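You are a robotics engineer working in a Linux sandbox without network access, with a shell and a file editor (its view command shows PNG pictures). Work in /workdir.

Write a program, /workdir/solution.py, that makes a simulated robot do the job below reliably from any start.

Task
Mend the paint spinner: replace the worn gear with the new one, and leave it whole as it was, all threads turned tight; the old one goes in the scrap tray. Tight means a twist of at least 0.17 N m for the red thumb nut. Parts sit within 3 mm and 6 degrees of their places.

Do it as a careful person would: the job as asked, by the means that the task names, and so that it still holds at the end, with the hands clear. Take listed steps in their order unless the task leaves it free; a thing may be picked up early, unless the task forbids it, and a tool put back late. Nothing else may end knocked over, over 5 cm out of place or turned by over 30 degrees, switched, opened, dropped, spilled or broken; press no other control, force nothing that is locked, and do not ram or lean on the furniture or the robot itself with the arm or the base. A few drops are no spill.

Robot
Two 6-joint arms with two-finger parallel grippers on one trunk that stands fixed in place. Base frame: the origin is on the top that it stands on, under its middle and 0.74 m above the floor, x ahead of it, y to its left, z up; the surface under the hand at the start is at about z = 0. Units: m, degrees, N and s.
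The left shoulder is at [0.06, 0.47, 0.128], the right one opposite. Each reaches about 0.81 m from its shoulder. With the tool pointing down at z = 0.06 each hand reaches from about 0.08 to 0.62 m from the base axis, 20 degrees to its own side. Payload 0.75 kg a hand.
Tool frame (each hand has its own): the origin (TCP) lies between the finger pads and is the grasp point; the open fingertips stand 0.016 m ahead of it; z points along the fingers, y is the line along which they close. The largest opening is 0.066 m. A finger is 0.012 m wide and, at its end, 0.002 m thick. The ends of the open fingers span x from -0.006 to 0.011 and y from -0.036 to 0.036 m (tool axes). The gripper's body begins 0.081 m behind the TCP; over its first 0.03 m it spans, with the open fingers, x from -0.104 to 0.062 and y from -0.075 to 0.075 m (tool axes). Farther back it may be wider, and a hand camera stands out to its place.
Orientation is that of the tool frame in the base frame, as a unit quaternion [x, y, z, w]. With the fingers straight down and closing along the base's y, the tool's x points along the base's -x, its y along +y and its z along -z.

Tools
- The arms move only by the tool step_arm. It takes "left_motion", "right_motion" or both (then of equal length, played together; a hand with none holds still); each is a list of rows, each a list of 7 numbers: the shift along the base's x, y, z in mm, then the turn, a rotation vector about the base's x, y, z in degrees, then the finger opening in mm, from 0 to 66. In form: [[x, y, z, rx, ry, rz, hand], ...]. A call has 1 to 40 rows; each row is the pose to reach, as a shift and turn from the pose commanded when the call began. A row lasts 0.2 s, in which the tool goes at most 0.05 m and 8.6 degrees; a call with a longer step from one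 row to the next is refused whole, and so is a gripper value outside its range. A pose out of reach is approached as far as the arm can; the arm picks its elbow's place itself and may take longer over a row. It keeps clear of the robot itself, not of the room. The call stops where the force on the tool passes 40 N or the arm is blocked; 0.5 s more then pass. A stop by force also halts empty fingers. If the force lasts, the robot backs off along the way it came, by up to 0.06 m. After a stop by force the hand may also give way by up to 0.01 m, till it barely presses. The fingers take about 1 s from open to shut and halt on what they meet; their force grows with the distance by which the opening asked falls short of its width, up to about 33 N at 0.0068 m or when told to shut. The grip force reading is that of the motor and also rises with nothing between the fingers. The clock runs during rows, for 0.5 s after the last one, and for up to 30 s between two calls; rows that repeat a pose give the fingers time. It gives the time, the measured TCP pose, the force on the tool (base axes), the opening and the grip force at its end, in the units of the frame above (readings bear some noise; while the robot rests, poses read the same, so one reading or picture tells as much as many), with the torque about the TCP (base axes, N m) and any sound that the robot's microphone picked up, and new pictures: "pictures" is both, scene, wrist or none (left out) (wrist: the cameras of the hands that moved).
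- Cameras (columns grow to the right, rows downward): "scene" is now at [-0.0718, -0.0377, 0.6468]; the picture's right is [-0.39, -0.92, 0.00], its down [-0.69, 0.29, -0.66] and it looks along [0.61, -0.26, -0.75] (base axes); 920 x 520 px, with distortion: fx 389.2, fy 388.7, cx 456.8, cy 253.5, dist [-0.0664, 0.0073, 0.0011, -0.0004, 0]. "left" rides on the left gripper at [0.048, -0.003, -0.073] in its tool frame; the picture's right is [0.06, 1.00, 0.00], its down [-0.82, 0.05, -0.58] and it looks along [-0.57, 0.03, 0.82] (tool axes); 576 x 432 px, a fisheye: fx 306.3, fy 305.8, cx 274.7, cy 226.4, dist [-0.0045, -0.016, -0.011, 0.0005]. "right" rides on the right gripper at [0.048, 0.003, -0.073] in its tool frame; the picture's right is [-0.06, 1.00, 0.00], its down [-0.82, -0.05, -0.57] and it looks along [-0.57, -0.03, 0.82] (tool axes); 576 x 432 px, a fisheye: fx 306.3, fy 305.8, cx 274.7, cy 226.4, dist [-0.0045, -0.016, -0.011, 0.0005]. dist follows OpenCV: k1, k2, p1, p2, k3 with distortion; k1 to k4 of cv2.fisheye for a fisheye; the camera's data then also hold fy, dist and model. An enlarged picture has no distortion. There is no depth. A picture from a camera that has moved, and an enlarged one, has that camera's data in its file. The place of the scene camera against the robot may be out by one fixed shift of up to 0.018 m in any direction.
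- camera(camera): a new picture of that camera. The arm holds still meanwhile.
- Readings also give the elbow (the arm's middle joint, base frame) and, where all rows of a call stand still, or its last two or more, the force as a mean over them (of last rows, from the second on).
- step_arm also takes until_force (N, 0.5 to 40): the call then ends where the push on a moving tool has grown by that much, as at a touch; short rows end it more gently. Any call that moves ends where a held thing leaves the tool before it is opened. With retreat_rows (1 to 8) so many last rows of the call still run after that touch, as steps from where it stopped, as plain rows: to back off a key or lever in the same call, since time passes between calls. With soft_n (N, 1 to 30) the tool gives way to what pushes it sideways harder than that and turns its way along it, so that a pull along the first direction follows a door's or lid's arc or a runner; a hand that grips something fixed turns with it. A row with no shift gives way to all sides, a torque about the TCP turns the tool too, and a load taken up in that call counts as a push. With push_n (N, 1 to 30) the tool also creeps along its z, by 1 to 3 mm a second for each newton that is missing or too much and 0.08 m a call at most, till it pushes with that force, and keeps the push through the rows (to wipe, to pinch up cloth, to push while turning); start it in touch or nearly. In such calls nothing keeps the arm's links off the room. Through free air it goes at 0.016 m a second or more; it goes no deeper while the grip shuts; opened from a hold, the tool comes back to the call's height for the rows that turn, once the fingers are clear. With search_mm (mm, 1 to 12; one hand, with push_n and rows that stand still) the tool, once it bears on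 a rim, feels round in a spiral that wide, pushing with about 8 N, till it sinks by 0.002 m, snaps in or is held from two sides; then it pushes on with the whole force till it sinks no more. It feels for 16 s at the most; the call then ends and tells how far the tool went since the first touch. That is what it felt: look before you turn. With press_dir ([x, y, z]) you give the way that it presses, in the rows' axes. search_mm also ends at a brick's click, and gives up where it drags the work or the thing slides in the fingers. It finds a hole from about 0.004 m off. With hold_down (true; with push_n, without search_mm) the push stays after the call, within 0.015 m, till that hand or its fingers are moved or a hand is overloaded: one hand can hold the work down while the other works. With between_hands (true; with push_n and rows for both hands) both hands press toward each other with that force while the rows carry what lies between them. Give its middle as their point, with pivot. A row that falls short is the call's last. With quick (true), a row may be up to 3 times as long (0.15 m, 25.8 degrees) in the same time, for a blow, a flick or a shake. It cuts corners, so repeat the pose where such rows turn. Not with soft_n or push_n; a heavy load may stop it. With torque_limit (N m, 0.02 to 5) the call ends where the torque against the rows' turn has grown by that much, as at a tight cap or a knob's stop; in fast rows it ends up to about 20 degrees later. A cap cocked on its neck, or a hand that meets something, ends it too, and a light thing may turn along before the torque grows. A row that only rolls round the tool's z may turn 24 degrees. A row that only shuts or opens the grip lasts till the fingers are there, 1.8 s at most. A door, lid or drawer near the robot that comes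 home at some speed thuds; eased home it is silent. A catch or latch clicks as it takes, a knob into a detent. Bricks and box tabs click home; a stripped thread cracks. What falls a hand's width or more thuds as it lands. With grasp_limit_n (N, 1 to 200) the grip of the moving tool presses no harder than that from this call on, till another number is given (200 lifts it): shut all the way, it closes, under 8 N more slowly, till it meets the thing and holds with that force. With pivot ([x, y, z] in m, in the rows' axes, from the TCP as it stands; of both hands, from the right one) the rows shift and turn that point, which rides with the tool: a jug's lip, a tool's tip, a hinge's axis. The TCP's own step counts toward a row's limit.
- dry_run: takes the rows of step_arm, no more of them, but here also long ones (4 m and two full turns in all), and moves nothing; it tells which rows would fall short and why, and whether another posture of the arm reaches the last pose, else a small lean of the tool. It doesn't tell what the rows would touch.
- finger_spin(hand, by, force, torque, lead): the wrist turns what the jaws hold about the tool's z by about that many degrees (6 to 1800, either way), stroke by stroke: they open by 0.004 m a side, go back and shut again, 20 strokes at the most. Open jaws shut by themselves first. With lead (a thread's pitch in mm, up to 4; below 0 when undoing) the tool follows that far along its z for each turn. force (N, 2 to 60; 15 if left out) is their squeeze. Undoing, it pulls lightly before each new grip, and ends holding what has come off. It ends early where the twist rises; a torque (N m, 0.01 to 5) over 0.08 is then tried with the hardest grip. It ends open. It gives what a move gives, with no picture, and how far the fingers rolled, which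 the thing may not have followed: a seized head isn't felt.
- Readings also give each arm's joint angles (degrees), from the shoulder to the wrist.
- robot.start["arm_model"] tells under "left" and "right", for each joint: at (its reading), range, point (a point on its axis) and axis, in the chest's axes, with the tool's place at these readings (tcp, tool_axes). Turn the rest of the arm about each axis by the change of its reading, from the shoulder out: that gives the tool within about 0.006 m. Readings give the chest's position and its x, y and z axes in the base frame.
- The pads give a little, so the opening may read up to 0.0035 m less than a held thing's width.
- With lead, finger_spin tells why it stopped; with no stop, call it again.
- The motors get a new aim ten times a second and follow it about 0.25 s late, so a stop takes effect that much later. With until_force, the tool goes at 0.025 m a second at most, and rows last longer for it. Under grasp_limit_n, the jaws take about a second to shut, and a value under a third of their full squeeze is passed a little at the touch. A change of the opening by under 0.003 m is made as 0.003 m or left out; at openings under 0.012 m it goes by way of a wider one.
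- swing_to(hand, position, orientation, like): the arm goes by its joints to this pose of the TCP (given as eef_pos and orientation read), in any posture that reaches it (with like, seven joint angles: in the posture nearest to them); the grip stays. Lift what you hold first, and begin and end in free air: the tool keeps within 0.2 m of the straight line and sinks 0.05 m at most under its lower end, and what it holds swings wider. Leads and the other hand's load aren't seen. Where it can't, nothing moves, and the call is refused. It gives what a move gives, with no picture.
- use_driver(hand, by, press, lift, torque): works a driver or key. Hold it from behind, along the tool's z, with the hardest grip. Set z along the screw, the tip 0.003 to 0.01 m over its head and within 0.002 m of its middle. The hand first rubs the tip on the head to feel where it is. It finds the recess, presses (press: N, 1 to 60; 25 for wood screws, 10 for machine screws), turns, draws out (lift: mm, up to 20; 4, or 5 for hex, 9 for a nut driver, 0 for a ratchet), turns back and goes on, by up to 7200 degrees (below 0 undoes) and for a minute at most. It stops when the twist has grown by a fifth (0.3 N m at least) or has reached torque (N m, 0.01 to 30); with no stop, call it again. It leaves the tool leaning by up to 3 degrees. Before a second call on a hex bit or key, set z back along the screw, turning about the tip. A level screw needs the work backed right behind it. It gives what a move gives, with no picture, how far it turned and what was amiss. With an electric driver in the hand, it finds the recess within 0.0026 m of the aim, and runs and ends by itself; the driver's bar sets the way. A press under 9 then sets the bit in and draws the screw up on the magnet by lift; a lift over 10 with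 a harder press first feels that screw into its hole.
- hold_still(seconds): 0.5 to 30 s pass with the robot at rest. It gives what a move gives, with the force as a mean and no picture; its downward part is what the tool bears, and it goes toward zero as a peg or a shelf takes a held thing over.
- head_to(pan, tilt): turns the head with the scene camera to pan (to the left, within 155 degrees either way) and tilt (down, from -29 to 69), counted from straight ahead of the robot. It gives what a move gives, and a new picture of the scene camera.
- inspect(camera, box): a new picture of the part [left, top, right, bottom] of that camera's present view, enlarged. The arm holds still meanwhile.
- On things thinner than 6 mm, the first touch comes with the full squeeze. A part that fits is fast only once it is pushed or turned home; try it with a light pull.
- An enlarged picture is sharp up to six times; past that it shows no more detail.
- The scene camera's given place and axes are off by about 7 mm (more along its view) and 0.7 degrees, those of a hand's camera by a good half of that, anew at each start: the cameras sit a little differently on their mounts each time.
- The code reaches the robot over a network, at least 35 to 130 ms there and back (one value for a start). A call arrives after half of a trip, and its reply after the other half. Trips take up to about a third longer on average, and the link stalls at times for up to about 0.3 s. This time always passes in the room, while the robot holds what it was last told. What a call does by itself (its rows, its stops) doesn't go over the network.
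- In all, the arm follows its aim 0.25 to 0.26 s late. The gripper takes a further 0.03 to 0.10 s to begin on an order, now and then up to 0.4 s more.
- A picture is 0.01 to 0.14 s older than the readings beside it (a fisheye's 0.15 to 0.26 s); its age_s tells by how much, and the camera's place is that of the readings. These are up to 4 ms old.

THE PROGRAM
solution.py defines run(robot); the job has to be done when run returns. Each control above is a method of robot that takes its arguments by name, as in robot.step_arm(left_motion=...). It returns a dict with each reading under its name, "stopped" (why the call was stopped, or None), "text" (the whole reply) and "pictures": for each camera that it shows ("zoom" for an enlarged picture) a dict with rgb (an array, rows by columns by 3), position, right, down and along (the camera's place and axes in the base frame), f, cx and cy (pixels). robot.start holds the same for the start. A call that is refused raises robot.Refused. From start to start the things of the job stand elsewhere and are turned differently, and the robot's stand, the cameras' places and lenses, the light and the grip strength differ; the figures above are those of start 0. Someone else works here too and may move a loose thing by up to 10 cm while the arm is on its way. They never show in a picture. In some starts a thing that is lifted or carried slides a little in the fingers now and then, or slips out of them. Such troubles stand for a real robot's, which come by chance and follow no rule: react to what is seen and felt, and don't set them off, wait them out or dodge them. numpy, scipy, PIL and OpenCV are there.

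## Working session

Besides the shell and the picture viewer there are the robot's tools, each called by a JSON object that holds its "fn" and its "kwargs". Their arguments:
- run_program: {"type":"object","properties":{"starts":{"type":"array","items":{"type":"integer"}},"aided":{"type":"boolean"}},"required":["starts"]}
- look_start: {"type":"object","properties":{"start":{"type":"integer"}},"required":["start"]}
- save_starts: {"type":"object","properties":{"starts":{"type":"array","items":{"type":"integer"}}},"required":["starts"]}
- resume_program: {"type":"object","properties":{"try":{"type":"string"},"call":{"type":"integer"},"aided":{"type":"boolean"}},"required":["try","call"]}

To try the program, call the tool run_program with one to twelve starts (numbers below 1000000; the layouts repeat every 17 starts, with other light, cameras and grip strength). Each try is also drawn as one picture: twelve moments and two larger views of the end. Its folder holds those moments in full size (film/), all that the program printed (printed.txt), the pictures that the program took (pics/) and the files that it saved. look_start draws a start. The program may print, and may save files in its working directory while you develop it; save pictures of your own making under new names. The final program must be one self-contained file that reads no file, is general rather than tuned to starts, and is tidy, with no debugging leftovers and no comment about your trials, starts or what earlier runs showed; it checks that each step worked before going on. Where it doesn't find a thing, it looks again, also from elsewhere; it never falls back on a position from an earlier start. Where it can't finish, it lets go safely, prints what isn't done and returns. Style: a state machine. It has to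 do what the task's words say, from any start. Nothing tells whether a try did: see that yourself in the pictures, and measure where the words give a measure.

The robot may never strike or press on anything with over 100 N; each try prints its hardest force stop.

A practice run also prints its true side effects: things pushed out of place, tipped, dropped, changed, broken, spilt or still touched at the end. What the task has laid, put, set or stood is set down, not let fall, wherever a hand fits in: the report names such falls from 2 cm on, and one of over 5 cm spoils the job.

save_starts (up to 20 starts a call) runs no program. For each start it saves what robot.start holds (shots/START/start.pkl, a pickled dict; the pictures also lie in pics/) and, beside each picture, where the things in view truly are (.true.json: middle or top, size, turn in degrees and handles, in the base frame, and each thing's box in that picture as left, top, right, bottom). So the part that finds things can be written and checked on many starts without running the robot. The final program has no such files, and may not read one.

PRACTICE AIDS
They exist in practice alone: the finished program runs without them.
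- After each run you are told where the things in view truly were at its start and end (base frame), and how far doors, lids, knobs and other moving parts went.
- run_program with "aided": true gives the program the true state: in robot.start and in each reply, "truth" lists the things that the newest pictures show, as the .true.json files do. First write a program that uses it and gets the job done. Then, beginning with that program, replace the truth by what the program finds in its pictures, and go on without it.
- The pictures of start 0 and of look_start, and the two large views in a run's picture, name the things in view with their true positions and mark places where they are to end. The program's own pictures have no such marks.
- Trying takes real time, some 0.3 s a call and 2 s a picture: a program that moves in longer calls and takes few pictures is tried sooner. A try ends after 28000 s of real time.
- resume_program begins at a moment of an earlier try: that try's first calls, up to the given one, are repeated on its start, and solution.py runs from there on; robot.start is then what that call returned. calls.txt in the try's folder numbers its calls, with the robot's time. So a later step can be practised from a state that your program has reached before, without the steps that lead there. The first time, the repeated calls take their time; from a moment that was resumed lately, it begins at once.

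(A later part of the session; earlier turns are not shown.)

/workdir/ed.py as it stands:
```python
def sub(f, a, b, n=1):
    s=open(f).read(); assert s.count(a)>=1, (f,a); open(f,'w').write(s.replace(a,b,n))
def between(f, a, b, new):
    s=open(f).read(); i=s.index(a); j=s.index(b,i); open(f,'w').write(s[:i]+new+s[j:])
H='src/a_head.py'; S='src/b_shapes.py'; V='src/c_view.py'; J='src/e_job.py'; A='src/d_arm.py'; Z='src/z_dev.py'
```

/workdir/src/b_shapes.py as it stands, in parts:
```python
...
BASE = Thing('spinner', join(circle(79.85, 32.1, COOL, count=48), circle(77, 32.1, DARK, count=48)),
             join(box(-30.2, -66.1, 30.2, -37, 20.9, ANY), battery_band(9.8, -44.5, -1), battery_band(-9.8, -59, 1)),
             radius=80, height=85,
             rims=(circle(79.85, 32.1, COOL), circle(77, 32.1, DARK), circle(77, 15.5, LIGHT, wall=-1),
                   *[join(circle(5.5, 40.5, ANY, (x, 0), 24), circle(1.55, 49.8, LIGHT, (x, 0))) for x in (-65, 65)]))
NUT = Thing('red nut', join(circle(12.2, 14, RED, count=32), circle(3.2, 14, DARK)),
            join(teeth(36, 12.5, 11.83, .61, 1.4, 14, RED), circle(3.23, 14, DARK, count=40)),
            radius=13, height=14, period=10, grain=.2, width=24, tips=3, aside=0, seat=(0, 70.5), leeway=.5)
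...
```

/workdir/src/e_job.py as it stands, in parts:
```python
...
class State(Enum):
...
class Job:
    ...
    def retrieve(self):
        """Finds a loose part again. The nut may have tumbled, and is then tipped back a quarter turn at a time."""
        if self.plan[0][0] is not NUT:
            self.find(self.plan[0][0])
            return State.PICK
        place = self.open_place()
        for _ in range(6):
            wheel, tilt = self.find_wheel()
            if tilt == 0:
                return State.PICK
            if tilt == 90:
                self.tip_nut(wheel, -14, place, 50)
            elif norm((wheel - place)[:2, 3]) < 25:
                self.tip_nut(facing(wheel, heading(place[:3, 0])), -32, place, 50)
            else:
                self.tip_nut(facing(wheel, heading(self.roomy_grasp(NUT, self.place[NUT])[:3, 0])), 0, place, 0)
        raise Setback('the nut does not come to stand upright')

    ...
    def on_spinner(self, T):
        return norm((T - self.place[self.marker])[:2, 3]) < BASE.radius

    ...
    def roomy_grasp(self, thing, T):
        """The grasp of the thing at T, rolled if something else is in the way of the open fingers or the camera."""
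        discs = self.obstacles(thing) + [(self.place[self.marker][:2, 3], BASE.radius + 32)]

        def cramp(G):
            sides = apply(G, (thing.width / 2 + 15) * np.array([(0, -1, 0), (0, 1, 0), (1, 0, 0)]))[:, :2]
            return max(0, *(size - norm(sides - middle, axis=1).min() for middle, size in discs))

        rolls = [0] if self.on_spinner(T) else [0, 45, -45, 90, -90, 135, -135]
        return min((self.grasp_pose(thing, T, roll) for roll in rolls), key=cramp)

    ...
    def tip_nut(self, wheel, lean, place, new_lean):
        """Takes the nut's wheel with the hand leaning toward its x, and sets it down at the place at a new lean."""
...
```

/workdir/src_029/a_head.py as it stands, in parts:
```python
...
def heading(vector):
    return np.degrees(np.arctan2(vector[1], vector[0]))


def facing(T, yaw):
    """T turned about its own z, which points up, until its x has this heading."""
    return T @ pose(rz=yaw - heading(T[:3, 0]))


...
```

```bash
cd /workdir && sed -n 335,360p src/e_job.py && cat src/a_head.py src/d_arm.py
```

```text
        for thing, share in product((NEW, TRAY), (.5, 1)):
            between = here + share * (places - here)
            room.append(norm(between - self.place[thing][:2, 3], axis=1) - thing.radius - 25)
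        return places[np.argmax(np.minimum(np.min(room, 0), 95) - .05 * norm(places - here, axis=1))]

    def slide(self, to):
        """Slides the whole spinner by the platter's hub, steering so that it does not turn."""
        arm, here = self.arm, self.place[PLATTER]
        far = max(here, moved(here, np.r_[to - here[:2, 3], 0]), key=arm.reach)
        self.reach_for(PLATTER, moved(self.grasp_pose(PLATTER, far), (here - far)[:3, 3] + [0, 0, 2]), 2.5)
        self.close_on(PLATTER, 25)
        grasp, lead = arm.goal, 25      # the arm gives way most sideways, so there the command leads most
        for _ in range(12):
            before, platter = arm.pose, self.place[PLATTER]
            left, turned = np.r_[to - platter[:2, 3], 0], wrap(gap(platter, here)[5], PLATTER.period)
            if norm(left) < 10:
                break
            way, sideways = left / norm(left), np.cross(UP, before[:3, 3] - arm.shoulder) / arm.reach(before)
            push = way * min(norm(left) + 5, 40) + sideways * (way @ sideways) * lead
            grasp = moved(grasp, turn=-turned * UP)
            try:
                arm.press(moved(grasp, (before - grasp)[:3, 3] * [1, 1, 0] + push), step=8)
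            finally:
                self.place[PLATTER] = arm.pose @ inv(before) @ platter
            self.measure(PLATTER, self.place[PLATTER])
            if norm(gap(arm.pose, before)[:2]) < 4:
"""Mends the paint spinner: strips it, scraps the worn gear, fits the new one and builds it up again.

Lengths are in mm and angles in degrees. Poses are 4 x 4 matrices in the frame of the arm's readings.
"""
from contextlib import suppress
from dataclasses import dataclass
from enum import Enum, auto
from itertools import product

import cv2
import numpy as np
from numpy.linalg import inv, norm
from scipy.optimize import least_squares
from scipy.spatial.transform import Rotation


# ---------------------------------------------------------------------------------------- poses

UP = np.array([0., 0., 1.])


def pose(x=0., y=0., z=0., rx=0., ry=0., rz=0.):
    """A pose from a position and a rotation vector."""
    T = np.eye(4)
    T[:3, :3] = Rotation.from_rotvec([rx, ry, rz], degrees=True).as_matrix()
    T[:3, 3] = x, y, z
    return T


def down(x, y, z, yaw):
    """The tool pointing down, with its x axis (the camera's side) along the azimuth yaw."""
    return pose(x, y, z, rz=yaw) @ pose(rx=180)


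def gap(A, B):
    """The shift and the turn, in base axes, that lead from pose B to pose A."""
    turn = Rotation.from_matrix(A[:3, :3] @ B[:3, :3].T).as_rotvec(degrees=True)
    return np.r_[A[:3, 3] - B[:3, 3], turn]


def moved(T, shift=(0, 0, 0), turn=(0, 0, 0)):
    """T shifted, and turned about its own origin, in base axes."""
    out = pose(0, 0, 0, *turn) @ T
    out[:3, 3] = T[:3, 3] + shift
    return out


def raised(T, by):
    return moved(T, (0, 0, by))


def apply(T, points):
    return np.asarray(points, float) @ T[:3, :3].T + T[:3, 3]


def frame(axes, origin):
    """A pose from three rounded axes and an origin in metres."""
    u, _, v = np.linalg.svd(np.array(axes, float).T)
    T = np.eye(4)
    T[:3, :3], T[:3, 3] = u @ v, np.array(origin) * 1000
    return T


def heading(vector):
    return np.degrees(np.arctan2(vector[1], vector[0]))


def facing(T, yaw):
    """T turned about its own z, which points up, until its x has this heading."""
    return T @ pose(rz=yaw - heading(T[:3, 0]))


def angle(a, b):
    return np.degrees(np.arctan2(norm(np.cross(a, b)), a @ b))


def wrap(value, period=360):
    return (value + period / 2) % period - period / 2


def span(half, step):
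    count = int(round(half / step))
    return np.arange(-count, count + 1) * step


# ------------------------------------------------------------------------------------------ arm

class Setback(Exception):
    """A step did not work out."""


class Arm:
    """One arm with its camera. The joints sag and stick, so each command leads the wanted pose by that much."""

    JOINTS = [0, 1, 3, 4, 5, 6]
    SHAKE = np.array([.7, 1.1, .9, .5, .6, .8])
    HAND = 200          # from the wrist to the TCP
    STRETCH = 565       # the farthest that the wrist is sent from the shoulder
    FOLD = 195          # the nearest that the wrist is sent to the shoulder's upright axis

    def __init__(self, robot, side):
        start, model = robot.start, robot.start['arm_model'][side]
        chest = frame(start['chest axes'], start['chest position'])
        self.robot, self.side = robot, side
        self.zero = np.array(model['at'])[self.JOINTS]
        self.points = apply(chest, 1000 * np.array(model['point'])[self.JOINTS])
        self.axes = np.array(model['axis'])[self.JOINTS] @ chest[:3, :3].T
        self.home = chest @ frame(model['tool_axes'], model['tcp'])
        self.shoulder = self.points[1]
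        self.offset = np.zeros(6)       # how far the joints truly stand from their readings
        self.read(start)
        self.goal = self.command = self.pose
        self.goal_joints, self.slack, self.trim = self.joints, np.zeros(6), np.zeros(6)
        self.opening = 66
        self.lens = View(start['pictures'][side])
        self.mount = inv(self.pose) @ self.lens.pose

    # kinematics

    def forward(self, joints):
        """The tool's pose at these joint angles, and how it changes with each of them."""
        T, points, axes = np.eye(4), [], []
        turns = Rotation.from_rotvec(self.axes * (joints - self.zero)[:, None], degrees=True).as_matrix()
        for point, axis, turn in zip(self.points, self.axes, turns):
            points.append(apply(T, point))
            axes.append(T[:3, :3] @ axis)
            T = T @ np.block([[turn, (point - turn @ point)[:, None]], [np.eye(4)[3]]])
        T = T @ self.home
        return T, np.c_[np.radians(np.cross(axes, T[:3, 3] - points)), axes].T

    def inverse(self, T, seed=None):
        """The joint angles for a pose, with the elbow up."""
        waist = self.bearing(T)
        joints = np.array([waist, 20, 80, 0, 80, wrap(waist + 180 - heading(T[:3, 0]))] if seed is None else seed)
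        for _ in range(40):
            here, slopes = self.forward(joints)
            miss = gap(T, here)
            if abs(miss).max() < 1e-3:
                break
            change = np.linalg.solve(slopes.T @ slopes + 1e-3 * np.eye(6), slopes.T @ miss)
            joints = joints + change * min(1, 15 / abs(change).max())
        return joints

    def bearing(self, T):
        return heading(T[:3, 3] - self.shoulder)

    def reach(self, T):
        return norm((T[:3, 3] - self.shoulder)[:2])

    def swung(self, T, rise):
        """The pose that the shoulder alone makes of T in raising it by so much."""
        turn = np.cross(T[:3, 3] - self.shoulder, [0, 0, 1]) * np.degrees(rise / self.reach(T) ** 2)
        return pose(*self.shoulder, *turn) @ pose(*-self.shoulder) @ T

    def leaned(self, T):
        """T with the fingers leaning outward or inward as far as it takes to reach it."""
        axis = np.cross(T[:3, 3] - self.shoulder, UP) / self.reach(T)
        for lean in sorted(span(50, 1), key=abs):
            L = moved(T, turn=axis * lean)
            wrist = apply(L, [0, 0, -self.HAND]) - self.shoulder
            if norm(wrist) < self.STRETCH and norm(wrist[:2]) > self.FOLD:
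                return L
        raise Setback('a place is out of reach')

    # commands

    def read(self, reply):
        side = self.side
        tool = frame(Rotation.from_quat(reply[f'{side}_orientation']).as_matrix().T, reply[f'{side}_eef_pos'])
        self.joints = self.inverse(tool, np.array(reply[f'{side}_joint angles'])[self.JOINTS]) + self.offset
        self.pose = self.forward(self.joints)[0]
        self.width = 1000 * reply[f'{side}_width']
        self.thrust = reply[f'{side}_ft_force'][2]
        self.twist = -self.pose[:3, 2] @ reply[f'{side}_wrist_torque']

    def lead(self, shake=0):
        """The command that brings the joints to their goal against sag and friction."""
        reach = self.reach(self.goal) / 1000
        sag = np.array([0, 3.1 * reach - .35, .55, 0, 0, 0]) - self.trim
        friction = np.array([.28, 1.7 * reach, .5, .17, .22, .35])
        return self.forward(self.goal_joints - self.offset - sag + friction * self.slack + shake)[0]

    def aim(self, joints):
        self.slack = np.clip(self.slack + (joints - self.goal_joints) / .12, -1, 1)
        self.goal_joints, self.goal = joints, self.forward(joints)[0]
        return self.lead()

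    def path(self, T, step):
        """The commands for a way to T that curves round the shoulder, in rows of at most step mm."""
        first, last = self.goal_joints, self.inverse(T)
        start, end = (np.array([self.bearing(P), self.reach(P), P[2, 3]]) for P in (self.goal, T))
        length = norm((end - start) * [np.radians(max(start[1], end[1])), 1, 1])
        turn = max(norm(gap(T, self.goal)[3:]), abs((last - first) @ [-1, 0, 0, 0, 0, 1]))
        count, commands = int(np.ceil(max(length / step, turn / 6.5, 1))), []
        for share in np.arange(1, count + 1) / count:
            bearing, reach, height = start + share * (end - start)
            between = self.forward(first + share * (last - first))[0]
            between[:3, 3] = apply(pose(*self.shoulder[:2], rz=bearing), [reach, 0, height])
            commands.append(self.aim(self.inverse(between, self.goal_joints)))
        return commands

    def call(self, control, command, **arguments):
        """Runs a control that ends on this command. If it fails, the next move sets out from where the arm stands."""
        try:
            reply = control(**arguments)
        except self.robot.Refused as refusal:
            trouble = f'refused: {refusal}'
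        else:
            self.read(reply)
            trouble = reply['stopped'] or 'out of reach' in reply['text'] and 'the arm has fallen short'
            self.command = self.forward(self.joints - self.offset)[0] if trouble else command
        if trouble:
            self.aim(self.joints)
            raise Setback(trouble)

    def play(self, rows, command, **options):
        motion = [[*map(float, row), float(self.opening)] for row in rows]
        self.call(self.robot.step_arm, command, **{f'{self.side}_motion': motion}, **options)

    def send(self, commands, **options):
        if len(commands) > 24:
            self.send(commands[:-24], **options)
        first, *rows = (gap(C, self.command) for C in commands[-24:])
        count = int(max(norm(first[:3]) / 48, norm(first[3:]) / 8.4)) + 1
        self.play([first * (k + 1) / count for k in range(count)] + rows, commands[-1], **options)

    # moves

    def swing(self, T):
        """Goes to T by the joints, which also sets the tracked command anew."""
        self.trim[:] = 0
        command = self.aim(self.inverse(T))
        self.call(self.robot.swing_to, command, hand=self.side, position=(command[:3, 3] / 1000).tolist(),
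                  orientation=Rotation.from_matrix(command[:3, :3]).as_quat().tolist(),
                  like=np.insert(self.goal_joints, 2, 0).tolist())

    def move(self, *poses, step=35):
        """Goes through the poses and comes to rest without straining against the joints' friction."""
        commands = [C for T in poses for C in self.path(T, step)]
        self.slack[:] = 0
        self.send(commands + commands[-1:] + [self.lead()] * 2)

    def press(self, T, step=4):
        """Goes toward T and keeps pushing if something is in the way."""
        self.send(self.path(T, step))

    def sink(self, height, step=4):
        """Presses down to this height by the shoulder alone, so that no other joint starts to slip."""
        self.press(self.swung(self.goal, height - self.goal[2, 3]), step)

    def borne(self):
        """Whether something keeps the tool from coming down."""
        return self.pose[2, 3] > self.goal[2, 3] + 3.5

    def relax(self):
        """Stays where the tool is, pushing on nothing."""
        self.aim(self.joints)
        self.slack[:] = 0
        self.send([self.lead()])

    def settle(self, T, step=25):
        """Goes to T and shakes the joints loose, so that they come to rest in the middle of their friction."""
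        commands = self.path(T, step)
        self.slack[:] = 0
        shakes = [self.lead(self.SHAKE * (1 - .08 * k) * (-1) ** k) for k in range(10)]
        self.send(commands + shakes + [self.lead()] * 2)
        if norm(gap(self.pose, self.goal)[:3]) > 15:
            raise Setback('the hand is held up')
        self.trim = np.clip(self.trim + .4 * np.clip(self.goal_joints - self.joints, -.6, .6), -2, 2)

    def roll(self, to, advance=0., **options):
        """Turns the last joint alone to this angle, while the tool advances along its axis."""
        by, axis = to - self.goal_joints[5], self.command[:3, 2]
        shares = np.linspace(0, 1, int(np.ceil(abs(by) / 24 + .01)) + 1)[1:]
        self.goal, command = (T @ pose(z=advance, rz=by) for T in (self.goal, self.command))
        self.goal_joints = self.inverse(self.goal, [*self.goal_joints[:5], to])
        self.play([np.r_[axis * advance, axis * by] * share for share in shares], command, **options)

    def grip(self, opening, force=20):
        self.opening = opening
        self.send([self.command], grasp_limit_n=force)

    # camera

    def calibrate(self, sights):
        """Fits the wrist's offsets and the camera's mount to sights of a level thing: (joints, pose as seen)."""
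        def places(v):
            return [self.forward(joints + np.r_[0, 0, 0, v[:3]])[0] @ pose(*v[3:9]) @ self.mount @ seen
                    for joints, seen in sights]

        def misses(v):
            level = pose(*v[9:12], rz=v[12])
            return np.concatenate([v[:9] / [2, 2, 3, 5, 5, .1, .6, .6, .6],
                                   *[gap(T, level) / np.repeat([.15, .06], 3) for T in places(v)]])

        first = places(np.zeros(9))[0]
        best = least_squares(misses, np.r_[np.zeros(9), first[:3, 3], heading(first[:3, 0])]).x
        self.mount = pose(*best[3:9]) @ self.mount
        self.offset[3:] += best[:3]
        self.joints = self.joints + np.r_[0, 0, 0, best[:3]]
        self.aim(self.joints)
        self.pose = self.goal
        view = self.look(apply(self.pose, [(0, -46, 16), (0, 46, 16)]))
        view.hidden[:] = 0
        shifts = np.array(list(product(span(1.5, .5), span(1, .5), span(20, .5)))) @ self.pose[:3, :3].T
        (fingers, _), = view.peaks([self.pose], shifts, FINGER_TIPS, .4)
        fingers = inv(self.pose) @ view.fit(fingers, FINGER_TIPS, [.3, .3, 3, .05, .05, .05])
        self.mount = pose(z=-fingers[2, 3]) @ self.mount

    def look(self, points=None):
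        """A view from the hand: enlarged round these points, or whole."""
        if points is None:
            view = View(self.robot.camera(camera=self.side)['pictures'][self.side])
        else:
            self.lens.pose = self.pose @ self.mount
            uv = self.lens.project(points)
            half = np.clip(np.ptp(uv, axis=0).max() / 2, 50, 200)
            middle = np.clip((uv.min(0) + uv.max(0)) / 2, half, self.lens.size - half)
            box = np.r_[middle - half, middle + half].astype(int).tolist()
            view = View(self.robot.inspect(camera=self.side, box=box)['pictures']['zoom'])
        view.pose = self.pose @ self.mount
        for hull in finger_hulls(self.width):
            view.hide(apply(self.pose, hull))
        return view
```

```bash
cd /workdir && for s in 1 13 6; do echo == $s; grep -E "DROP|^[A-Z]|tipped|!!" runs/032_start$s/printed.txt | cut -c1-200; done; cat src/z_dev.py
```

```text
== 1
[101 163s] DROP red nut far 11 22 hand [272. -44. 134.] spinner [363. -86.] [{'name': 'red thumb nut', 'centre': [0.295, -0.029, 0.015], 'tilt': 180, 'foot_top_z': [0.008, 0.022]}]
PARK: injected drop
[124 230s]   tipped [289.9 -30.7  15.7] tilt [0. 0.] yaw 152.4 0 [ 146.5 -203.7   -0.8] tilt [0. 0.] yaw 162.0 0 q [62.43 33.48 77.99  0.25 67.84 89.44]
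RETRIEVE: the fingers do not get round the red nut
[150 302s]   tipped [290.4 -30.8  15.7] tilt [0. 0.] yaw 152.4 0 [ 146.5 -203.7   -0.8] tilt [0. 0.] yaw 162.0 0 q [62.34 33.73 78.14  0.34 67.58 89.42]
RETRIEVE: the fingers do not get round the red nut
[167 339s]   tipped [290.5 -31.   15.7] tilt [0. 0.] yaw 152.3 0 [ 146.5 -203.7   -0.8] tilt [0. 0.] yaw 162.0 0 q [62.57 34.51 77.73  0.67 67.39 89.66]
RETRIEVE: the fingers have not got the red nut
[188 388s]   tipped [292.2 -31.5  15.7] tilt [0. 0.] yaw 152.1 0 [ 146.5 -203.7   -0.8] tilt [0. 0.] yaw 162.0 0 q [62.61 34.61 77.74  0.97 68.16 89.44]
RETRIEVE: the fingers have not got the red nut
Not done: park the red nut, park the platter, park the bridge, park the black gear, scrap the worn gear, fit the new gear, fit the black gear, fit the bridge, fit the platter, fit the red nut, tighten
== 13
[95 160s] DROP red nut far 5 22 hand [314. -50. 137.] spinner [361. -74.] [{'name': 'red thumb nut', 'centre': [0.331, -0.054, 0.071], 'tilt': 0, 'foot_top_z': [0.064, 0.078]}]
PARK: injected drop
PICK: the fingers do not get round the red nut
PICK: the fingers do not get round the red nut
PICK: the fingers do not get round the red nut
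PICK: the fingers do not get round the red nut
Not done: park the red nut, park the platter, park the bridge, park the black gear, scrap the worn gear, fit the new gear, fit the black gear, fit the bridge, fit the platter, fit the red nut, tighten
== 6
[76 122s] !! step_arm None [] {'heard': 'thud'}
[79 124s] DROP red nut far 16 23 hand [ 242. -228.  135.] spinner [276. -10.] [{'name': 'red thumb nut', 'centre': [0.249, -0.191, 0.015], 'tilt': 0, 'foot_top_z': [0.008, 0.022]}]
PARK: injected drop


# ======================= dev only =======================
import pickle, os, time, io, json
np.set_printoptions(precision=2, suppress=True, linewidth=200)
CFG = json.load(open('/workdir/dev.json'))
THINGS = {t.name: t for t in (BASE, NUT, PLATTER, BRIDGE, BLACK, WORN, NEW, TRAY)}
T0 = time.time()
class Spy:
    def __init__(s, robot, start=None, n=0):
        s.r = robot; s.start = start or robot.start; s.n = n; s.Refused = robot.Refused; s.last = s.start; s.truth = {}
    def __getattr__(s, name):
        def f(**kw):
            s.n += 1
            r = getattr(s.r, name)(**kw)
            if 'clock' in r and 'right_width' in r: s.last = r
            for t in r.get('truth') or []: s.truth[t['name']] = t
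            odd = [l for l in r['text'].split('\n') if l.split(':')[0] not in r and l.strip()] if name in ('step_arm', 'swing_to') else []
            snd = {k: v for k, v in r.items() if 'sound' in k or 'hear' in k}
            odd += [l for l in r['text'].split('\n') if 'reach' in l]
            if r.get('stopped') or odd or snd: log('!!', name, r.get('stopped'), odd[:3], snd)
            return r
        return f
SPY = None
def log(*a): print(f'[{SPY.n} {SPY.last["clock"]:.0f}s]', *a, flush=True)
def desc(T): return 'None' if T is None else '%s tilt %s yaw %.1f' % (T[:3, 3].round(1), (T[:2, 2] * 57.3).round(1), heading(T[:3, 0]))
def draw(v, T, M):
    im = v.rgb[..., ::-1].copy(); im[v.hidden > 0] = im[v.hidden > 0] // 2 + np.uint8([60, 0, 60])
    _, u, n, ok = v.trace(T, M); ok &= v.shows(u)[0]
    for p in u[ok]: cv2.circle(im, tuple(int(x) for x in p * 16), 16, (0, 255, 0), -1, cv2.LINE_AA, 4)
    return im
_locate = locate
def locate(view, thing, guesses, spread):
    least, thing.least = thing.least, 0
    t = time.process_time(); T = _locate(view, thing, guesses, spread); guess = guesses[0]; thing.least = least
    E = join(thing.fine, *thing.rims); m = 0 if T is None else np.sqrt(view.match(T, thing.fine if spread > 8 else E) * view.match(T, E))
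    log('  see', thing.name, 'm %.2f' % m, desc(T), 'd', None if T is None else (T - guess)[:3, 3].round(1), '%.1fs' % (time.process_time() - t))
    tag = f'v{SPY.n:04d}_{thing.name.split()[0]}'
    cv2.imwrite(tag + '.png', view.rgb[..., ::-1])
    pickle.dump(({k: v for k, v in view.__dict__.items() if k not in ('log', 'rgb', 'hidden')}, np.packbits(view.hidden), thing.name, guess, spread, guesses, T), open(tag + '.pkl', 'wb'))
    return T if m >= least else None
def traced(cls, name, after):
    f = getattr(cls, name)
    def g(self, *a, **k):
        try: return f(self, *a, **k)
        finally: after(self, *a, **k)
    setattr(cls, name, g)
def armlog(tag):
    def g(arm, *a, **k):
        r = SPY.last
        log('   ', tag, arm.pose[:3, 3].round(1), 'e', gap(arm.pose, arm.goal), 'w %.1f' % arm.width, 'F', r['right_ft_force'], *(['q7 %.1f tw %.2f' % (arm.joints[5], arm.twist)] if tag in ('roll', 'grip') else []))
    return g
for _n in ('settle', 'press', 'roll', 'grip', 'move'): traced(Arm, _n, armlog(_n))
traced(Job, 'tip_nut', lambda j, w, a, p, b: log('  tipped', desc(w), a, desc(p), b, 'q', j.arm.joints))
_ly = lying_nut
def lying_nut(v, *a):
    T, s = _ly(v, *a); log('  lying', desc(T), '%.2f' % s); return T, s
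traced(Job, 'check_hold', lambda j: log('  hold', desc(j.hold @ pose(rx=180))))
traced(Job, 'calibrate', lambda j: log('  mount', j.arm.mount[:3, 3], 'offset', j.arm.offset[3:], 'scene', j.scene_shift, 'board', desc(j.board)))
class Pk(pickle.Pickler):
    def persistent_id(s, o):
        if isinstance(o, Thing): return ('T', o.name)
        if isinstance(o, State): return ('S', o.name)
        if isinstance(o, Spy): return ('R', '')
class Un(pickle.Unpickler):
    def persistent_load(s, p): return THINGS[p[1]] if p[0] == 'T' else State[p[1]] if p[0] == 'S' else SPY
def save(job, state):
    arm = dict(job.arm.__dict__); arm['lens'] = dict(job.arm.lens.__dict__, log=None, rgb=None, hidden=None)
    Pk(open(f'ck{SPY.n:04d}.pkl', 'wb')).dump((dict(job.__dict__, arm=None), arm, state, SPY.n))
for _s in State:
    def _wrap(s):
        f = getattr(Job, s.name.lower(), None)
        def g(job):
            log('STATE', s.name, job.plan[0][0].name if job.plan else '', 'real %.0f' % (time.time() - T0)); save(job, s)
            if [s.name, len(job.plan)] == CFG.get('stop'): return State.DONE
            return f(job)
        if f: setattr(Job, s.name.lower(), g)
    _wrap(_s)
def run(robot):
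    global SPY
    for k, v in CFG.get('const', {}).items(): setattr(Job, k, v)
    SPY = Spy(robot)
    if CFG.get('resume'):
        d, a, state, SPY.n = Un(open(CFG['resume'], 'rb')).load()
        job = Job.__new__(Job); job.__dict__.update(d); job.arm = Arm.__new__(Arm); job.arm.__dict__.update(a)
        job.arm.lens = View.__new__(View); job.arm.lens.__dict__.update(a['lens']); job.__dict__.update(CFG.get('set', {}))
        job.mounted = set(job.mounted); job.__dict__.setdefault('level', job.__dict__.get('clear', 135) - 127)
        if job.origin is None: job.origin = job.place[job.marker][:2, 3].copy()
        job.arm.read(SPY.hold_still(seconds=.5))
        if CFG.get('script'): return exec(open(CFG['script']).read(), dict(globals(), job=job, arm=job.arm))
        first = Job.survey; Job.survey = lambda j: state
        return job.run()
    job = Job(SPY)
    if CFG.get('script'): return exec(open(CFG['script']).read(), dict(globals(), job=job, arm=job.arm))
    job.run()
if CFG.get('drop'):
    import random
    _send, _run = Arm.send, Job.run
    DROP = dict(job=None, n=0, rng=None)
    def jrun(job):
        DROP['job'] = job; DROP['rng'] = random.Random(int(abs(job.robot.start['right_eef_pos'][0]) * 1e4) + CFG.get('seed', 0)); _run(job)
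    Job.run = jrun
    def send(arm, commands, **o):
        job, rng = DROP['job'], DROP['rng']
        if job and job.held and arm.width > 5 and arm.opening == 0 and 6 <= len(commands) <= 24 and DROP['n'] < CFG['drop']:
            far = norm((commands[-1] - arm.command)[:2, 3]) > 80
            hover = len(commands) >= 13 and norm((commands[-1] - commands[-8])[:3, 3]) < 25 and not far and job.on_spinner(arm.pose) and norm((commands[-1] - commands[-4])[:3, 3]) > .5
            if far and rng.random() < CFG.get('p', .3) or hover and rng.random() < CFG.get('ph', .03):
                DROP['n'] += 1; k = rng.randrange(1, len(commands) - 3)
                rows = [[*map(float, gap(C, arm.command)), 0. if i < k - 1 else arm.width + 12] for i, C in enumerate(commands[:k + 2])]
                arm.read(SPY.step_arm(right_motion=rows)); arm.command = commands[k + 1]
                arm.read(SPY.step_arm(right_motion=[[0] * 7]))
                r = SPY.camera(camera='scene'); r = SPY.camera(camera='right')
                key = job.held.name.split()[0]
                log('DROP', job.held.name, 'hover' if hover else 'far', k, len(commands), 'hand', arm.pose[:3, 3].round(), 'spinner', job.place[job.marker][:2, 3].round(),
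                    [{k: t.get(k) for k in ('name', 'centre', 'tilt', 'foot_top_z')} for t in SPY.truth.values() if key in t['name']])
                arm.aim(arm.joints); raise Setback('injected drop')
        return _send(arm, commands, **o)
    Arm.send = send
```

```bash
cd /workdir && cat src/b_shapes.py src/c_view.py
```

```text
# --------------------------------------------------------------------------------------- shapes
# A shape is a table of edge points: place, outward normal, wall (the point shows only where its
# wall faces the camera) and tone (how the colour inside differs from the colour outside).

ANY, LIGHT, DARK = (0, 0, 0), (.5, .5, .5), (-.5, -.5, -.5)
COOL, WARM, RED = (-1, 0, 1), (1, 0, -1), (1, -1, 0)


def circle(radius, z, tone, centre=(0, 0), count=None, wall=0):
    count = count or int(np.clip(radius * 6, 16, 160))
    a = np.arange(count) * 2 * np.pi / count
    normal = np.stack([np.cos(a), np.sin(a), 0 * a], 1)
    return np.c_[normal * radius + [*centre, z], normal, np.full(count, wall), np.tile(tone, (count, 1))]


def polygon(corners, z, tone, step=2.):
    corners, rows = np.array(corners, float), []
    for a, b in zip(corners, np.roll(corners, -1, 0)):
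        along, count = (b - a) / norm(b - a), max(1, round(norm(b - a) / step))
        rows += [[*(a + (b - a) * (k + .5) / count), z, along[1], -along[0], 0, 0, *tone] for k in range(count)]
    return np.array(rows)


def box(x0, y0, x1, y1, z, tone, step=2.):
    return polygon([(x0, y0), (x1, y0), (x1, y1), (x0, y1)], z, tone, step)


def teeth(count, tip, root, tip_width, root_width, z, tone):
    profile = (root, -root_width), (tip, -tip_width), (tip, tip_width), (root, root_width)
    polar = [(r, 2 * np.pi * k / count + w / 2 / r) for k in range(count) for r, w in profile]
    return polygon([(r * np.cos(a), r * np.sin(a)) for r, a in polar], z, tone, 9)


def join(*shapes):
    return np.vstack(shapes)


def battery_band(x, y, green_side):
    a = np.radians(span(40, 8))
    return np.c_[0 * a + x, y + 7 * np.sin(a), 24.3 + 7 * np.cos(a),
                 np.tile([-green_side, 0, 0, 0, -1, 1, 0], (len(a), 1))]


def compound_gear(tone):
    return dict(rough=join(circle(21, 5.2, tone, count=40), circle(2.7, 21, DARK)),
                fine=join(teeth(42, 22, 20, .94, 2.1, 5.2, tone), circle(2.72, 21, DARK, count=40)),
                radius=22, height=21, period=360 / 42, grain=.25,
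                width=14, tips=8, seat=(34, 17.3), pin=45.5, leeway=.6)


@dataclass(eq=False)
class Thing:
    """Something on the table. Its frame stands at the middle of its underside."""
    name: str
    rough: np.ndarray       # smooth outline, for finding it
    fine: np.ndarray        # all its edges, for measuring it
    radius: float
    height: float
    rims: tuple = ()        # further edges, which help to measure it but not to tell its turn
    period: float = 360     # the turn after which it looks the same
    grain: float = .6       # the blur at which its fine edges still show
    round: bool = True      # whether the rough outline is the same at every turn
    stretch: float = 0      # half the length of its straight middle, if it is oblong
    least: float = .42      # the share of its edges that must be seen
    warmest: float = 9      # how much redder than blue its face may look
    width: float = 0        # the opening that holds it
    tips: float = 0         # the height of the fingertips when they hold it
    aside: float = 2.5      # its place along the tool's x when it is held
    seat: tuple = (0, 0)    # x and z of its place in the spinner's base
    pin: float = 82.1       # the height of the pin's tip that it goes over
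    leeway: float = 1.      # how well it has to be centred over that tip

    def discs(self, T):
        """The middles and radii of discs that cover its ground at the pose T, with that of fingers round it."""
        size = max(25, self.radius - self.stretch)
        return [(apply(T, (x, 0, 0))[:2], size) for x in {-self.stretch, 0, self.stretch}]

    def hull(self, T, margin=0.):
        """Points that enclose it at the pose T."""
        rim = circle(self.radius, 0, ANY, count=24) if self.round else self.rough
        rim = rim[:, :2] + margin * rim[:, 3:5]
        return apply(T, [(x, y, z) for x, y in rim for z in (0, self.rough[0, 2])])


BASE = Thing('spinner', join(circle(79.85, 32.1, COOL, count=48), circle(77, 32.1, DARK, count=48)),
             join(box(-30.2, -66.1, 30.2, -37, 20.9, ANY), battery_band(9.8, -44.5, -1), battery_band(-9.8, -59, 1)),
             radius=80, height=85,
             rims=(circle(79.85, 32.1, COOL), circle(77, 32.1, DARK), circle(77, 15.5, LIGHT, wall=-1),
                   *[join(circle(5.5, 40.5, ANY, (x, 0), 24), circle(1.55, 49.8, LIGHT, (x, 0))) for x in (-65, 65)]))
NUT = Thing('red nut', join(circle(12.2, 14, RED, count=32), circle(3.2, 14, DARK)),
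            join(teeth(36, 12.5, 11.83, .61, 1.4, 14, RED), circle(3.23, 14, DARK, count=40)),
            radius=13, height=14, period=10, grain=.2, width=24, tips=3, aside=0, seat=(0, 70.5), leeway=.5)
# The nut after a fall: the boss that it shows when upside down, and its body about the wheel's middle when on its side.
NUT_BOSS = circle(7, 18, ANY, count=40)
LYING_NUT = apply(pose(ry=90), join(circle(12.3, -5, ANY), circle(12.3, 5, ANY), circle(7, 9, ANY))[::3, :3])
DOTS = [(r * np.cos(2 * np.pi * k / count), r * np.sin(2 * np.pi * k / count))
        for r, count in ((40, 12), (56, 12), (70, 24)) for k in range(count)]
PLATTER = Thing('platter', circle(79.5, 6, (-.6, .3, 1), count=64),
                join(*[circle(1.62, 6, DARK, dot, 8) for dot in DOTS]),
                radius=80, height=20, period=30, grain=.7,
                width=31.5, tips=8.5, seat=(0, 50.5), leeway=.8)
BRIDGE = Thing('bridge', box(-73, -14, 73, 14, 10, WARM, 6),
               join(box(-73, -14, 73, 14, 10, (1, .2, -.6)),
                    *[circle(r, 10, (-1, 0, 0), (x, 0), 24)
                      for x, r in ((-65, 3.17), (-34, 2.77), (0, 4.2), (34, 2.77), (65, 3.17))]),
               radius=75, height=10, period=180, round=False, stretch=50,
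               width=27.5, tips=1.5, seat=(0, 40.5))
BLACK = Thing('black gear', circle(26, 4.9, DARK, count=48),
              join(teeth(52, 27, 25.2, .97, 2.06, 4.9, ANY), circle(4.2, 15, ANY, count=40)),
              radius=27, height=15, period=360 / 52, grain=.25, width=18.5, tips=6.5, seat=(0, 24.2))
WORN = Thing('worn gear', **compound_gear((.6, .8, -.6)))
NEW = Thing('new gear', **compound_gear((.2, .5, .8)), warmest=.65)
TRAY_RIM = box(-54, -54, 54, 54, 26, RED, 8)
TRAY = Thing('scrap tray', TRAY_RIM, TRAY_RIM, radius=72, height=26, period=90, grain=1.5, round=False, least=.55)
BOARD_RIM = box(-150, -380, 150, 380, 8, DARK, 30)

# The outline of the wide open fingertips as the hand's camera sees it, in the tool's frame.
FINGER_TIP = polygon([(-10.5, 37.1), (-1.5, 33), (8.8, 33.1), (4.6, 47)], 16, DARK, 1.)[:35]
FINGER_TIPS = join(FINGER_TIP, FINGER_TIP * [1, -1, 1, 1, -1, 1, 1, 1, 1, 1])


def finger_hulls(opening):
    """Points in the tool's frame that enclose each finger."""
    corners = [(-3, -.7, 17), (9.5, -.7, 17), (9.5, 3.5, 17), (24, -.7, -18), (23, 12, -18),
               (-11.5, -.5, -50), (10, 25, -50)]
    return [[(x, side * (opening / 2 + y), z) for x, y, z in corners] for side in (-1, 1)]


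# --------------------------------------------------------------------------------------- vision

class View:
    """A picture with its camera, in which shapes are sought and fitted by their edges."""

    def __init__(self, picture):
        self.rgb = picture['rgb']
        self.pose = frame([picture[k] for k in ('right', 'down', 'along')], picture['position'])
        self.focal = np.array([picture['f'], picture.get('fy', picture['f'])])
        self.centre = np.array([picture['cx'], picture['cy']])
        self.model, self.dist = picture.get('model'), picture.get('dist')
        self.size = np.array(self.rgb.shape[1::-1])
        self.log = np.log(self.rgb.astype(np.float32) + 25)
        self.hidden = np.zeros(self.rgb.shape[:2], np.uint8)

    def project(self, points):
        p = apply(inv(self.pose), points)
        xy = p[..., :2] / np.maximum(p[..., 2:], 1)
        if self.dist is not None:
            r = np.hypot(xy[..., :1], xy[..., 1:]) + 1e-9
            if self.model == 'fisheye':
                t = np.arctan(r)
                xy = xy * t / r * np.polyval([*self.dist[::-1], 1], t * t)
            else:
                xy = xy * np.polyval([self.dist[1], self.dist[0], 1], r * r)
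        return xy * self.focal + self.centre

    def scale(self, point):
        """Pixels for each mm at this point."""
        return self.focal[0] / norm(point - self.pose[:3, 3])

    def hide(self, points):
        """Leaves out what lies behind the hull of these points."""
        hull = cv2.convexHull(np.clip(self.project(points), -2e4, 2e4).astype(np.int32))
        cv2.fillConvexPoly(self.hidden, hull, 1)

    def shows(self, uv):
        inside = ((uv > 3) & (uv < self.size - 4)).all(-1)
        col, row = np.moveaxis(np.clip(np.rint(uv), 0, self.size - 1).astype(int), -1, 0)
        return inside & (self.hidden[row, col] == 0), row, col

    def warmth(self, points):
        """How much redder than blue the picture is at these points."""
        seen, row, col = self.shows(self.project(points))
        return np.median(self.log[row, col][seen] @ WARM) if seen.any() else 0

    def trace(self, T, shape):
        """A shape's points in space and in the picture, their normals there, and which face the camera."""
        points, outward = apply(T, shape[:, :3]), shape[:, 3:6] @ T[:3, :3].T
        uv = self.project(points)
        along = self.project(points + .05 * np.cross(T[:3, 2], outward)) - uv
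        normal = along[:, ::-1] * [1, -1] / (norm(along, axis=1)[:, None] + 1e-12)
        normal *= np.sign(((self.project(points + .05 * outward) - uv) * normal).sum(1))[:, None]
        sight = self.pose[:3, 3] - points
        facing = shape[:, 6] * (outward * sight).sum(1) >= .15 * norm(sight, axis=1) * abs(shape[:, 6])
        return points, uv, normal, facing

    @staticmethod
    def response(change, tone):
        """How strongly a change of colour across an edge agrees with the edge's tone."""
        return np.where(tone.any(-1), (change * tone).sum(-1), .5 * norm(change, axis=-1))

    def seek(self, poses, shifts, shape, blur, contrast=.1):
        """Scores the shape at every pose under every shift; blur is in mm. Gives a table of poses by shifts."""
        sigma = max(.8, blur * self.scale(poses[0][:3, 3]))
        smooth = cv2.GaussianBlur(self.log, (0, 0), sigma) * (-2.5 * sigma)
        d_row, d_col = np.gradient(smooth, axis=(0, 1))
        table = np.zeros((len(poses), len(shifts)))
        for i, T in enumerate(poses):
            points, _, normal, facing = self.trace(T, shape)
            points, normal, tone = points[facing], normal[facing].astype(np.float32), shape[facing, 7:]
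            for k in range(0, len(shifts), 2000):
                seen, row, col = self.shows(self.project(points + shifts[k:k + 2000, None]))
                value = self.response(d_col[row, col] * normal[:, :1] + d_row[row, col] * normal[:, 1:], tone)
                votes = (seen * value / (abs(value) + contrast)).sum(1)
                table[i, k:k + 2000] = votes / np.maximum(seen.sum(1), .4 * len(points))
        return table

    def peaks(self, poses, shifts, shape, blur, count=1, apart=3.):
        """The best scored poses that lie well apart, with their scores."""
        table = self.seek(poses, shifts, shape, blur)
        scores, out = table.max(0), []
        for _ in range(count):
            k = scores.argmax()
            out.append((moved(poses[table[:, k].argmax()], shifts[k]), scores[k]))
            scores[norm((shifts - shifts[k])[:, :2], axis=1) < apart] = -1
        return out

    def edges(self, T, shape, reach):
        """Looks for each point's edge within reach pixels. Gives the points, edges, normals, offsets and weights."""
        _, uv, normal, facing = self.trace(T, shape)
        keep = facing & self.shows(uv)[0]
        shape, uv, normal = shape[keep], uv[keep], normal[keep]
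        if not keep.any():
            return shape[:, :3], uv, normal, np.zeros(0), np.zeros(0)
        steps = span(reach + 1, .5)
        grid = (uv[:, None] + normal[:, None] * steps[:, None]).astype(np.float32)
        profile = cv2.remap(cv2.GaussianBlur(self.log, (0, 0), .8), grid[..., 0], grid[..., 1], cv2.INTER_CUBIC,
                            borderMode=cv2.BORDER_REPLICATE)
        value = self.response(profile[:, :-2] - profile[:, 2:], shape[:, None, 7:])
        before, here, after = value[:, :-2], value[:, 1:-1], value[:, 2:]
        merit = (here > before) * (here >= after) * here * np.exp(-(steps[2:-2] / reach) ** 2)
        at = np.arange(len(uv)), merit.argmax(1)
        found, peak = merit[at] > 0, here[at]
        bend = np.minimum(before[at] - 2 * peak + after[at], -1e-9)
        offset = found * (steps[2:-2][at[1]] + .25 * (before[at] - after[at]) / bend)
        return shape[:, :3], uv + normal * offset[:, None], normal, offset, found * peak ** 2 / (peak ** 2 + .02 ** 2)

    def fit(self, T, shape, doubt, reaches=(1., .7, .5, .4, .3)):
        """Refines the pose T, which may be off by doubt (three shifts, three turns); reaches are in mm."""
        twist, pixels = np.zeros(6), self.scale(T[:3, 3])
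        for reach in np.maximum(np.array(reaches) * pixels, 1.5):
            points, uv, normal, _, weight = self.edges(T @ pose(*twist), shape, reach)

            def misses(v):
                return ((self.project(apply(T @ pose(*v), points)) - uv) * normal).sum(1)

            for _ in range(4):
                miss = misses(twist)
                slopes = np.stack([(misses(twist + .01 * e) - miss) / .01 for e in np.eye(6)], 1)
                weighted = slopes.T * weight / (1 + (4 * miss / reach) ** 2)
                twist -= np.linalg.solve(weighted @ slopes + np.diag(np.power(doubt, -2.)),
                                         weighted @ miss + twist / np.square(doubt))
        return T @ pose(*twist)

    def match(self, T, shape):
        """The share of the shape's visible points that lie on an edge."""
        within = max(.7, .15 * self.scale(T[:3, 3]))
        _, _, _, offset, weight = self.edges(T, shape, 3 * within)
        return (weight * (abs(offset) < within)).sum() / max(len(offset), .3 * len(shape))


def level_grid(half, step):
    return np.array([(x, y, 0) for x, y in product(span(half, step), repeat=2)], float)


def locate(view, thing, guesses, spread):
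    """Measures a thing that lies within spread mm of one of the guesses. None if it isn't there."""
    def shifts(T, half, step, depth, depth_step):
        ray = (T[:3, 3] - view.pose[:3, 3]) / norm(T[:3, 3] - view.pose[:3, 3])
        return (level_grid(half, step)[:, None] + span(depth, depth_step)[:, None] * ray).reshape(-1, 3)

    def turned(T, half, arc):
        return [T @ pose(rz=a) for a in span(min(half, thing.period / 2), np.degrees(arc / thing.radius))]

    def starts():
        """Ever bolder first guesses, each with how far its turn may be off. The last ones lie aslant."""
        yield guesses[0], 5
        for (half, swivel), guess in product([(8, 15), (spread, 180)][:1 + (spread > 8)], guesses):
            poses = [guess] if thing.round else turned(guess, swivel, 4)
            places = shifts(guess, half, 1.5 if thing.round else 2.5, .7 * half, 5)
            for T, _ in view.peaks(poses, places, thing.rough, 1.5, 3):
                T = view.fit(T, thing.rough, [3, 3, 3] + [thing.radius / 40] * 3, (3, 2, 1.5))
                yield T, swivel if thing.round else 2
        if spread > 8 and .15 < best[0] < .6:
            face = best[1] @ pose(z=thing.rough[0, 2])
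            for rx, ry in circle(12, 0, ANY, count=8)[:, :2]:
                yield face @ pose(rx=rx, ry=ry) @ pose(z=-thing.rough[0, 2]), 5

    best, step = (0, None), 1.25 * thing.grain
    edges = join(thing.fine, *thing.rims)
    telling = thing.fine if spread > 8 else edges
    for T, swivel in starts():
        poses = turned(T, swivel, 1.5 * thing.grain)
        few = len(poses) < 100
        nearby = shifts(T, min(4 * step, 2.5), step, 4, max(1, 2 * step)) if few else level_grid(step, step)
        (T, _), = view.peaks(poses, nearby, telling[::3 if len(telling) > 350 else 1], thing.grain)
        T = view.fit(T, edges, [3] * 6, thing.grain * np.array([3, 3, 2, 2, 1.5, 1, 1]))
        if view.warmth(apply(T, thing.rough[:, :3] * [.7, .7, 1])) < thing.warmest:
            score = np.sqrt(view.match(T, telling) * view.match(T, edges))
            best = (score, T) if score > best[0] else best
        if best[0] > .7:
            break
    return best[1] if best[0] >= thing.least else None


def spot(view, thing, middle, half, count=3):
    """The likeliest poses of a thing that stands within half mm of the middle, from an overview."""
    turns = [0] if thing.round else span(thing.period / 2, np.degrees(6 / thing.radius))
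    step = 2.5 if thing.round else 4
    outline = thing.rough[norm(thing.rough[:, :2], axis=1) > 5]
    found = view.peaks([middle @ pose(rz=a) for a in turns], level_grid(half, step), outline[::1 + len(outline) // 40],
                       min(step, thing.radius / 8 + .3), count, apart=thing.radius)
    return [T for T, score in found if score > .4]


def upturned(view, T):
    """Whether the nut that has been measured at T stands upside down."""
    return view.peaks([T], level_grid(1.5, .25), NUT_BOSS, .3)[0][1] > .38


def lying_nut(view, middle, half, step):
    """Seeks the nut on its side within half mm of the middle. Gives its pose, with x toward the boss, and a score."""
    def outline(T):
        eye = apply(inv(T), view.pose[:3, 3])
        shadow = eye + (LYING_NUT - eye) * eye[2] / (eye[2] - LYING_NUT[:, 2:])
        return polygon(cv2.convexHull(shadow[:, :2].astype(np.float32))[:, 0], 0, RED, 3)

    poses = [middle @ pose(rz=yaw) for yaw in range(0, 360, 10)]
    return max((view.peaks([T], level_grid(half, step), outline(T), step)[0] for T in poses), key=lambda peak: peak[1])
```

```bash
cd /workdir && cp -r src src_032 && cat > e9.py <<'EOF'
from ed import *
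sub(J, """            if tilt == 0:
                return State.PICK
""", """            if tilt == 0 and not 0 < norm((wheel - self.place[self.marker])[:2, 3]) - BASE.radius < 25:
                return State.PICK
""")
sub(J, """                self.tip_nut(facing(wheel, heading(self.roomy_grasp(NUT, self.place[NUT])[:3, 0])), 0, place, 0)
""", """                self.tip_nut(facing(wheel, heading(self.roomy_grasp(NUT, self.place[NUT])[:3, 0])), 18, place, 18)
""")
sub(J, """        rolls = [0] if self.on_spinner(T) else""", """        rolls = [0] if self.on_spinner(T) and thing is not NUT else""")
EOF
PYTHONPATH=. python e9.py; grep -E "STATE RETRIEVE" runs/032_start1/printed.txt runs/032_start13/printed.txt; cat build.sh; sed -n 100,128p runs/032_start1/calls.txt | cut -c1-100 | head -10
```

```text
runs/032_start1/printed.txt:[104 166s] STATE RETRIEVE red nut real 663
runs/032_start1/printed.txt:[128 235s] STATE RETRIEVE red nut real 1214
runs/032_start1/printed.txt:[154 307s] STATE RETRIEVE red nut real 1904
runs/032_start1/printed.txt:[171 344s] STATE RETRIEVE red nut real 2200
runs/032_start13/printed.txt:[98 162s] STATE RETRIEVE red nut real 660
runs/032_start13/printed.txt:[114 190s] STATE RETRIEVE red nut real 790
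runs/032_start13/printed.txt:[126 205s] STATE RETRIEVE red nut real 858
runs/032_start13/printed.txt:[143 230s] STATE RETRIEVE red nut real 1019
#!/bin/bash
# build.sh dev '{json}' | final
cd /workdir
cat src/a_head.py src/b_shapes.py src/c_view.py src/d_arm.py src/e_job.py > solution.py
if [ "$1" = dev ]; then cat src/z_dev.py >> solution.py; echo "${2:-{\}}" > dev.json; fi
python3 -c "import ast;ast.parse(open('solution.py').read())" && wc -l solution.py && cat dev.json
100 163.0 s camera
101 163.2 s camera
102 164.0 s step_arm
103 165.2 s step_arm
104 166.0 s swing_to
105 169.5 s step_arm
106 169.6 s inspect
107 177.0 s step_arm
108 180.8 s step_arm
109 184.1 s step_arm
```

```bash
cd /workdir && ./build.sh dev '{"resume":"/workdir/runs/032_start1/ck0104.pkl","stop":["PICK",9],"const":{"PATIENCE":3}}'
```

```text
1438 solution.py
{"resume":"/workdir/runs/032_start1/ck0104.pkl","stop":["PICK",9],"const":{"PATIENCE":3}}
```

{"fn": "resume_program", "kwargs": {"try": "032_start1", "call": 104, "aided": true}}

```text
start 1: the program ran to its end; ended at 316 s after 85 calls; force stops 0; side effects: none; picture: runs/033_start1/film.png
truly, at the start (base frame, m): paint spinner base middle [0.408, -0.03, 0.049], turned -80.0 degrees; new gear middle [0.396, -0.226, 0.019], turned -151.0 degrees; grey platter middle [0.408, -0.03, 0.068], turned -80.0 degrees; red thumb nut middle [0.408, -0.03, 0.085], turned -80.0 degrees; spinner scrap top [0.371, -0.323, 0.012], turned -90.0 degrees; scrap tray middle [0.371, -0.323, 0.021], turned -90.0 degrees; brown work board middle [0.353, -0.048, 0.004], turned -90.0 degrees; leaflet middle [0.629, -0.127, 0.133], turned -91.0 degrees
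truly, at the end (base frame, m): paint spinner base middle [0.368, -0.085, 0.049], turned -80.0 degrees; new gear middle [0.396, -0.226, 0.019], turned -151.0 degrees; grey platter middle [0.368, -0.085, 0.068], turned -80.0 degrees; red thumb nut middle [0.235, -0.03, 0.015], turned 156.0 degrees; spinner scrap top [0.371, -0.323, 0.012], turned -90.0 degrees; brown work board middle [0.353, -0.048, 0.004], turned -90.0 degrees; scrap tray middle [0.371, -0.323, 0.021], turned -90.0 degrees; leaflet middle [0.629, -0.127, 0.133], turned -91.0 degrees
] w 44.4 F [1.0, 2.5, -0.9]
[167 286s]   see red nut m 0.95 [ 139.7 -199.9   -0.1] tilt [0.1 0.7] yaw 162.9 d [-0.5  0.3 -0.3] 0.2s
[168 288s]     move [ 140.7 -200.   133. ] e [ 0.9  -1.66 -1.18 -0.25  0.19 -0.03] w 44.4 F [-0.1, -0.6, -1.3]
[169 292s]     settle [ 141.  -193.6   35.3] e [-0.45  0.28 -0.88 -0.1   0.17  0.01] w 44.4 F [0.2, 0.3, -0.5]
[170 292s]   see red nut m 0.94 [ 140.3 -200.7    0.1] tilt [-0.1  0.4] yaw 162.8 d [ 0.6 -0.8  0.2] 0.2s
[171 295s]     settle [ 142.1 -193.9   36.6] e [0.12 0.87 0.29 0.08 0.   0.3 ] w 44.4 F [0.1, 0.7, -0.6]
[172 295s]   see red nut m 0.91 [ 140.4 -200.5   -0.1] tilt [-0.2  0.4] yaw 162.9 d [ 0.2  0.1 -0.2] 0.3s
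[173 297s]     press [ 140.5 -199.5   20.8] e [ 0.14  0.7   0.72  0.    0.04 -0.02] w 44.4 F [0.1, -1.9, 1.4]
[174 298s]     press [ 139.9 -200.9   18. ] e [-0.25 -0.01 -0.24 -0.18  0.1  -0.08] w 44.4 F [0.3, -3.3, 1.7]
[176 300s]     grip [ 139.7 -201.2   18. ] e [-0.21 -0.3   0.01 -0.07  0.1   0.  ] w 22.6 F [1.1, 0.8, 0.3] q7 0.2 tw 0.03
[177 303s]     move [ 139.  -202.1  133.7] e [-0.91 -1.18 -0.49 -0.16  0.11  0.12] w 22.6 F [-1.7, -2.8, 0.0]
[178 303s]   see red nut m 0.82 [ 138.9 -202.2  113.3] tilt [1.2 4.7] yaw 163.8 d [-0.8 -0.8 -2.4] 0.2s
[178 303s]   hold [-0.1  0.  20.4] tilt [ 4.  -0.1] yaw -0.3
[178 303s] STATE PARK red nut real 1132
[179 306s]     move [229.9 -41.  133. ] e [-0.21 -1.9  -0.97 -0.51  0.28 -0.19] w 22.6 F [-2.4, -3.8, -3.1]
[180 306s]   see red nut m 0.83 [229.7 -39.7 112.8] tilt [0.3 0.4] yaw -90.1 d [-0.1 -0.1  0.2] 0.3s
[180 306s]   hold [-0.1  0.1 20.2] tilt [ 4. -0.] yaw -0.4
[181 308s]     move [230.3 -35.4  34.8] e [ 0.22 -3.95 -1.6  -0.5   0.14 -0.23] w 22.6 F [-0.2, -1.0, -1.5]
[182 309s]     press [231.1 -33.9  31.5] e [ 1.01 -2.45 -0.83 -0.18 -0.02 -0.23] w 22.6 F [0.4, 0.9, 3.2]
[183 310s]     press [231.3 -33.2  28.1] e [ 1.2  -1.74 -1.23 -0.18 -0.02 -0.23] w 22.6 F [0.0, 0.6, 3.5]
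[184 311s]     press [231.3 -33.2  27.7] e [ 1.2  -1.74  1.37 -0.18 -0.02 -0.23] w 22.6 F [0.9, 1.2, 10.2]
[185 312s]     press [231.4 -33.1  27.7] e [ 1.3  -1.64  4.36 -0.1  -0.11 -0.23] w 22.6 F [0.9, 0.2, 12.2]
[187 314s]     grip [231.2 -33.   27.9] e [-0.2  0.1  0.2 -0.  -0.  -0. ] w 44.4 F [0.7, 0.1, -0.4] q7 -22.2 tw -0.01
[188 316s]     move [230.7 -34.6 135.6] e [-0.69 -1.47  1.43 -0.1  -0.13 -0.28] w 44.4 F [-1.5, -2.5, -0.5]
[189 316s]   see red nut m 0.71 [231.  -32.3  11.2] tilt [-0.6  0.3] yaw -89.9 d [-0.3 -0.7  3.5] 0.2s
[189 316s] STATE PICK platter real 1180
```

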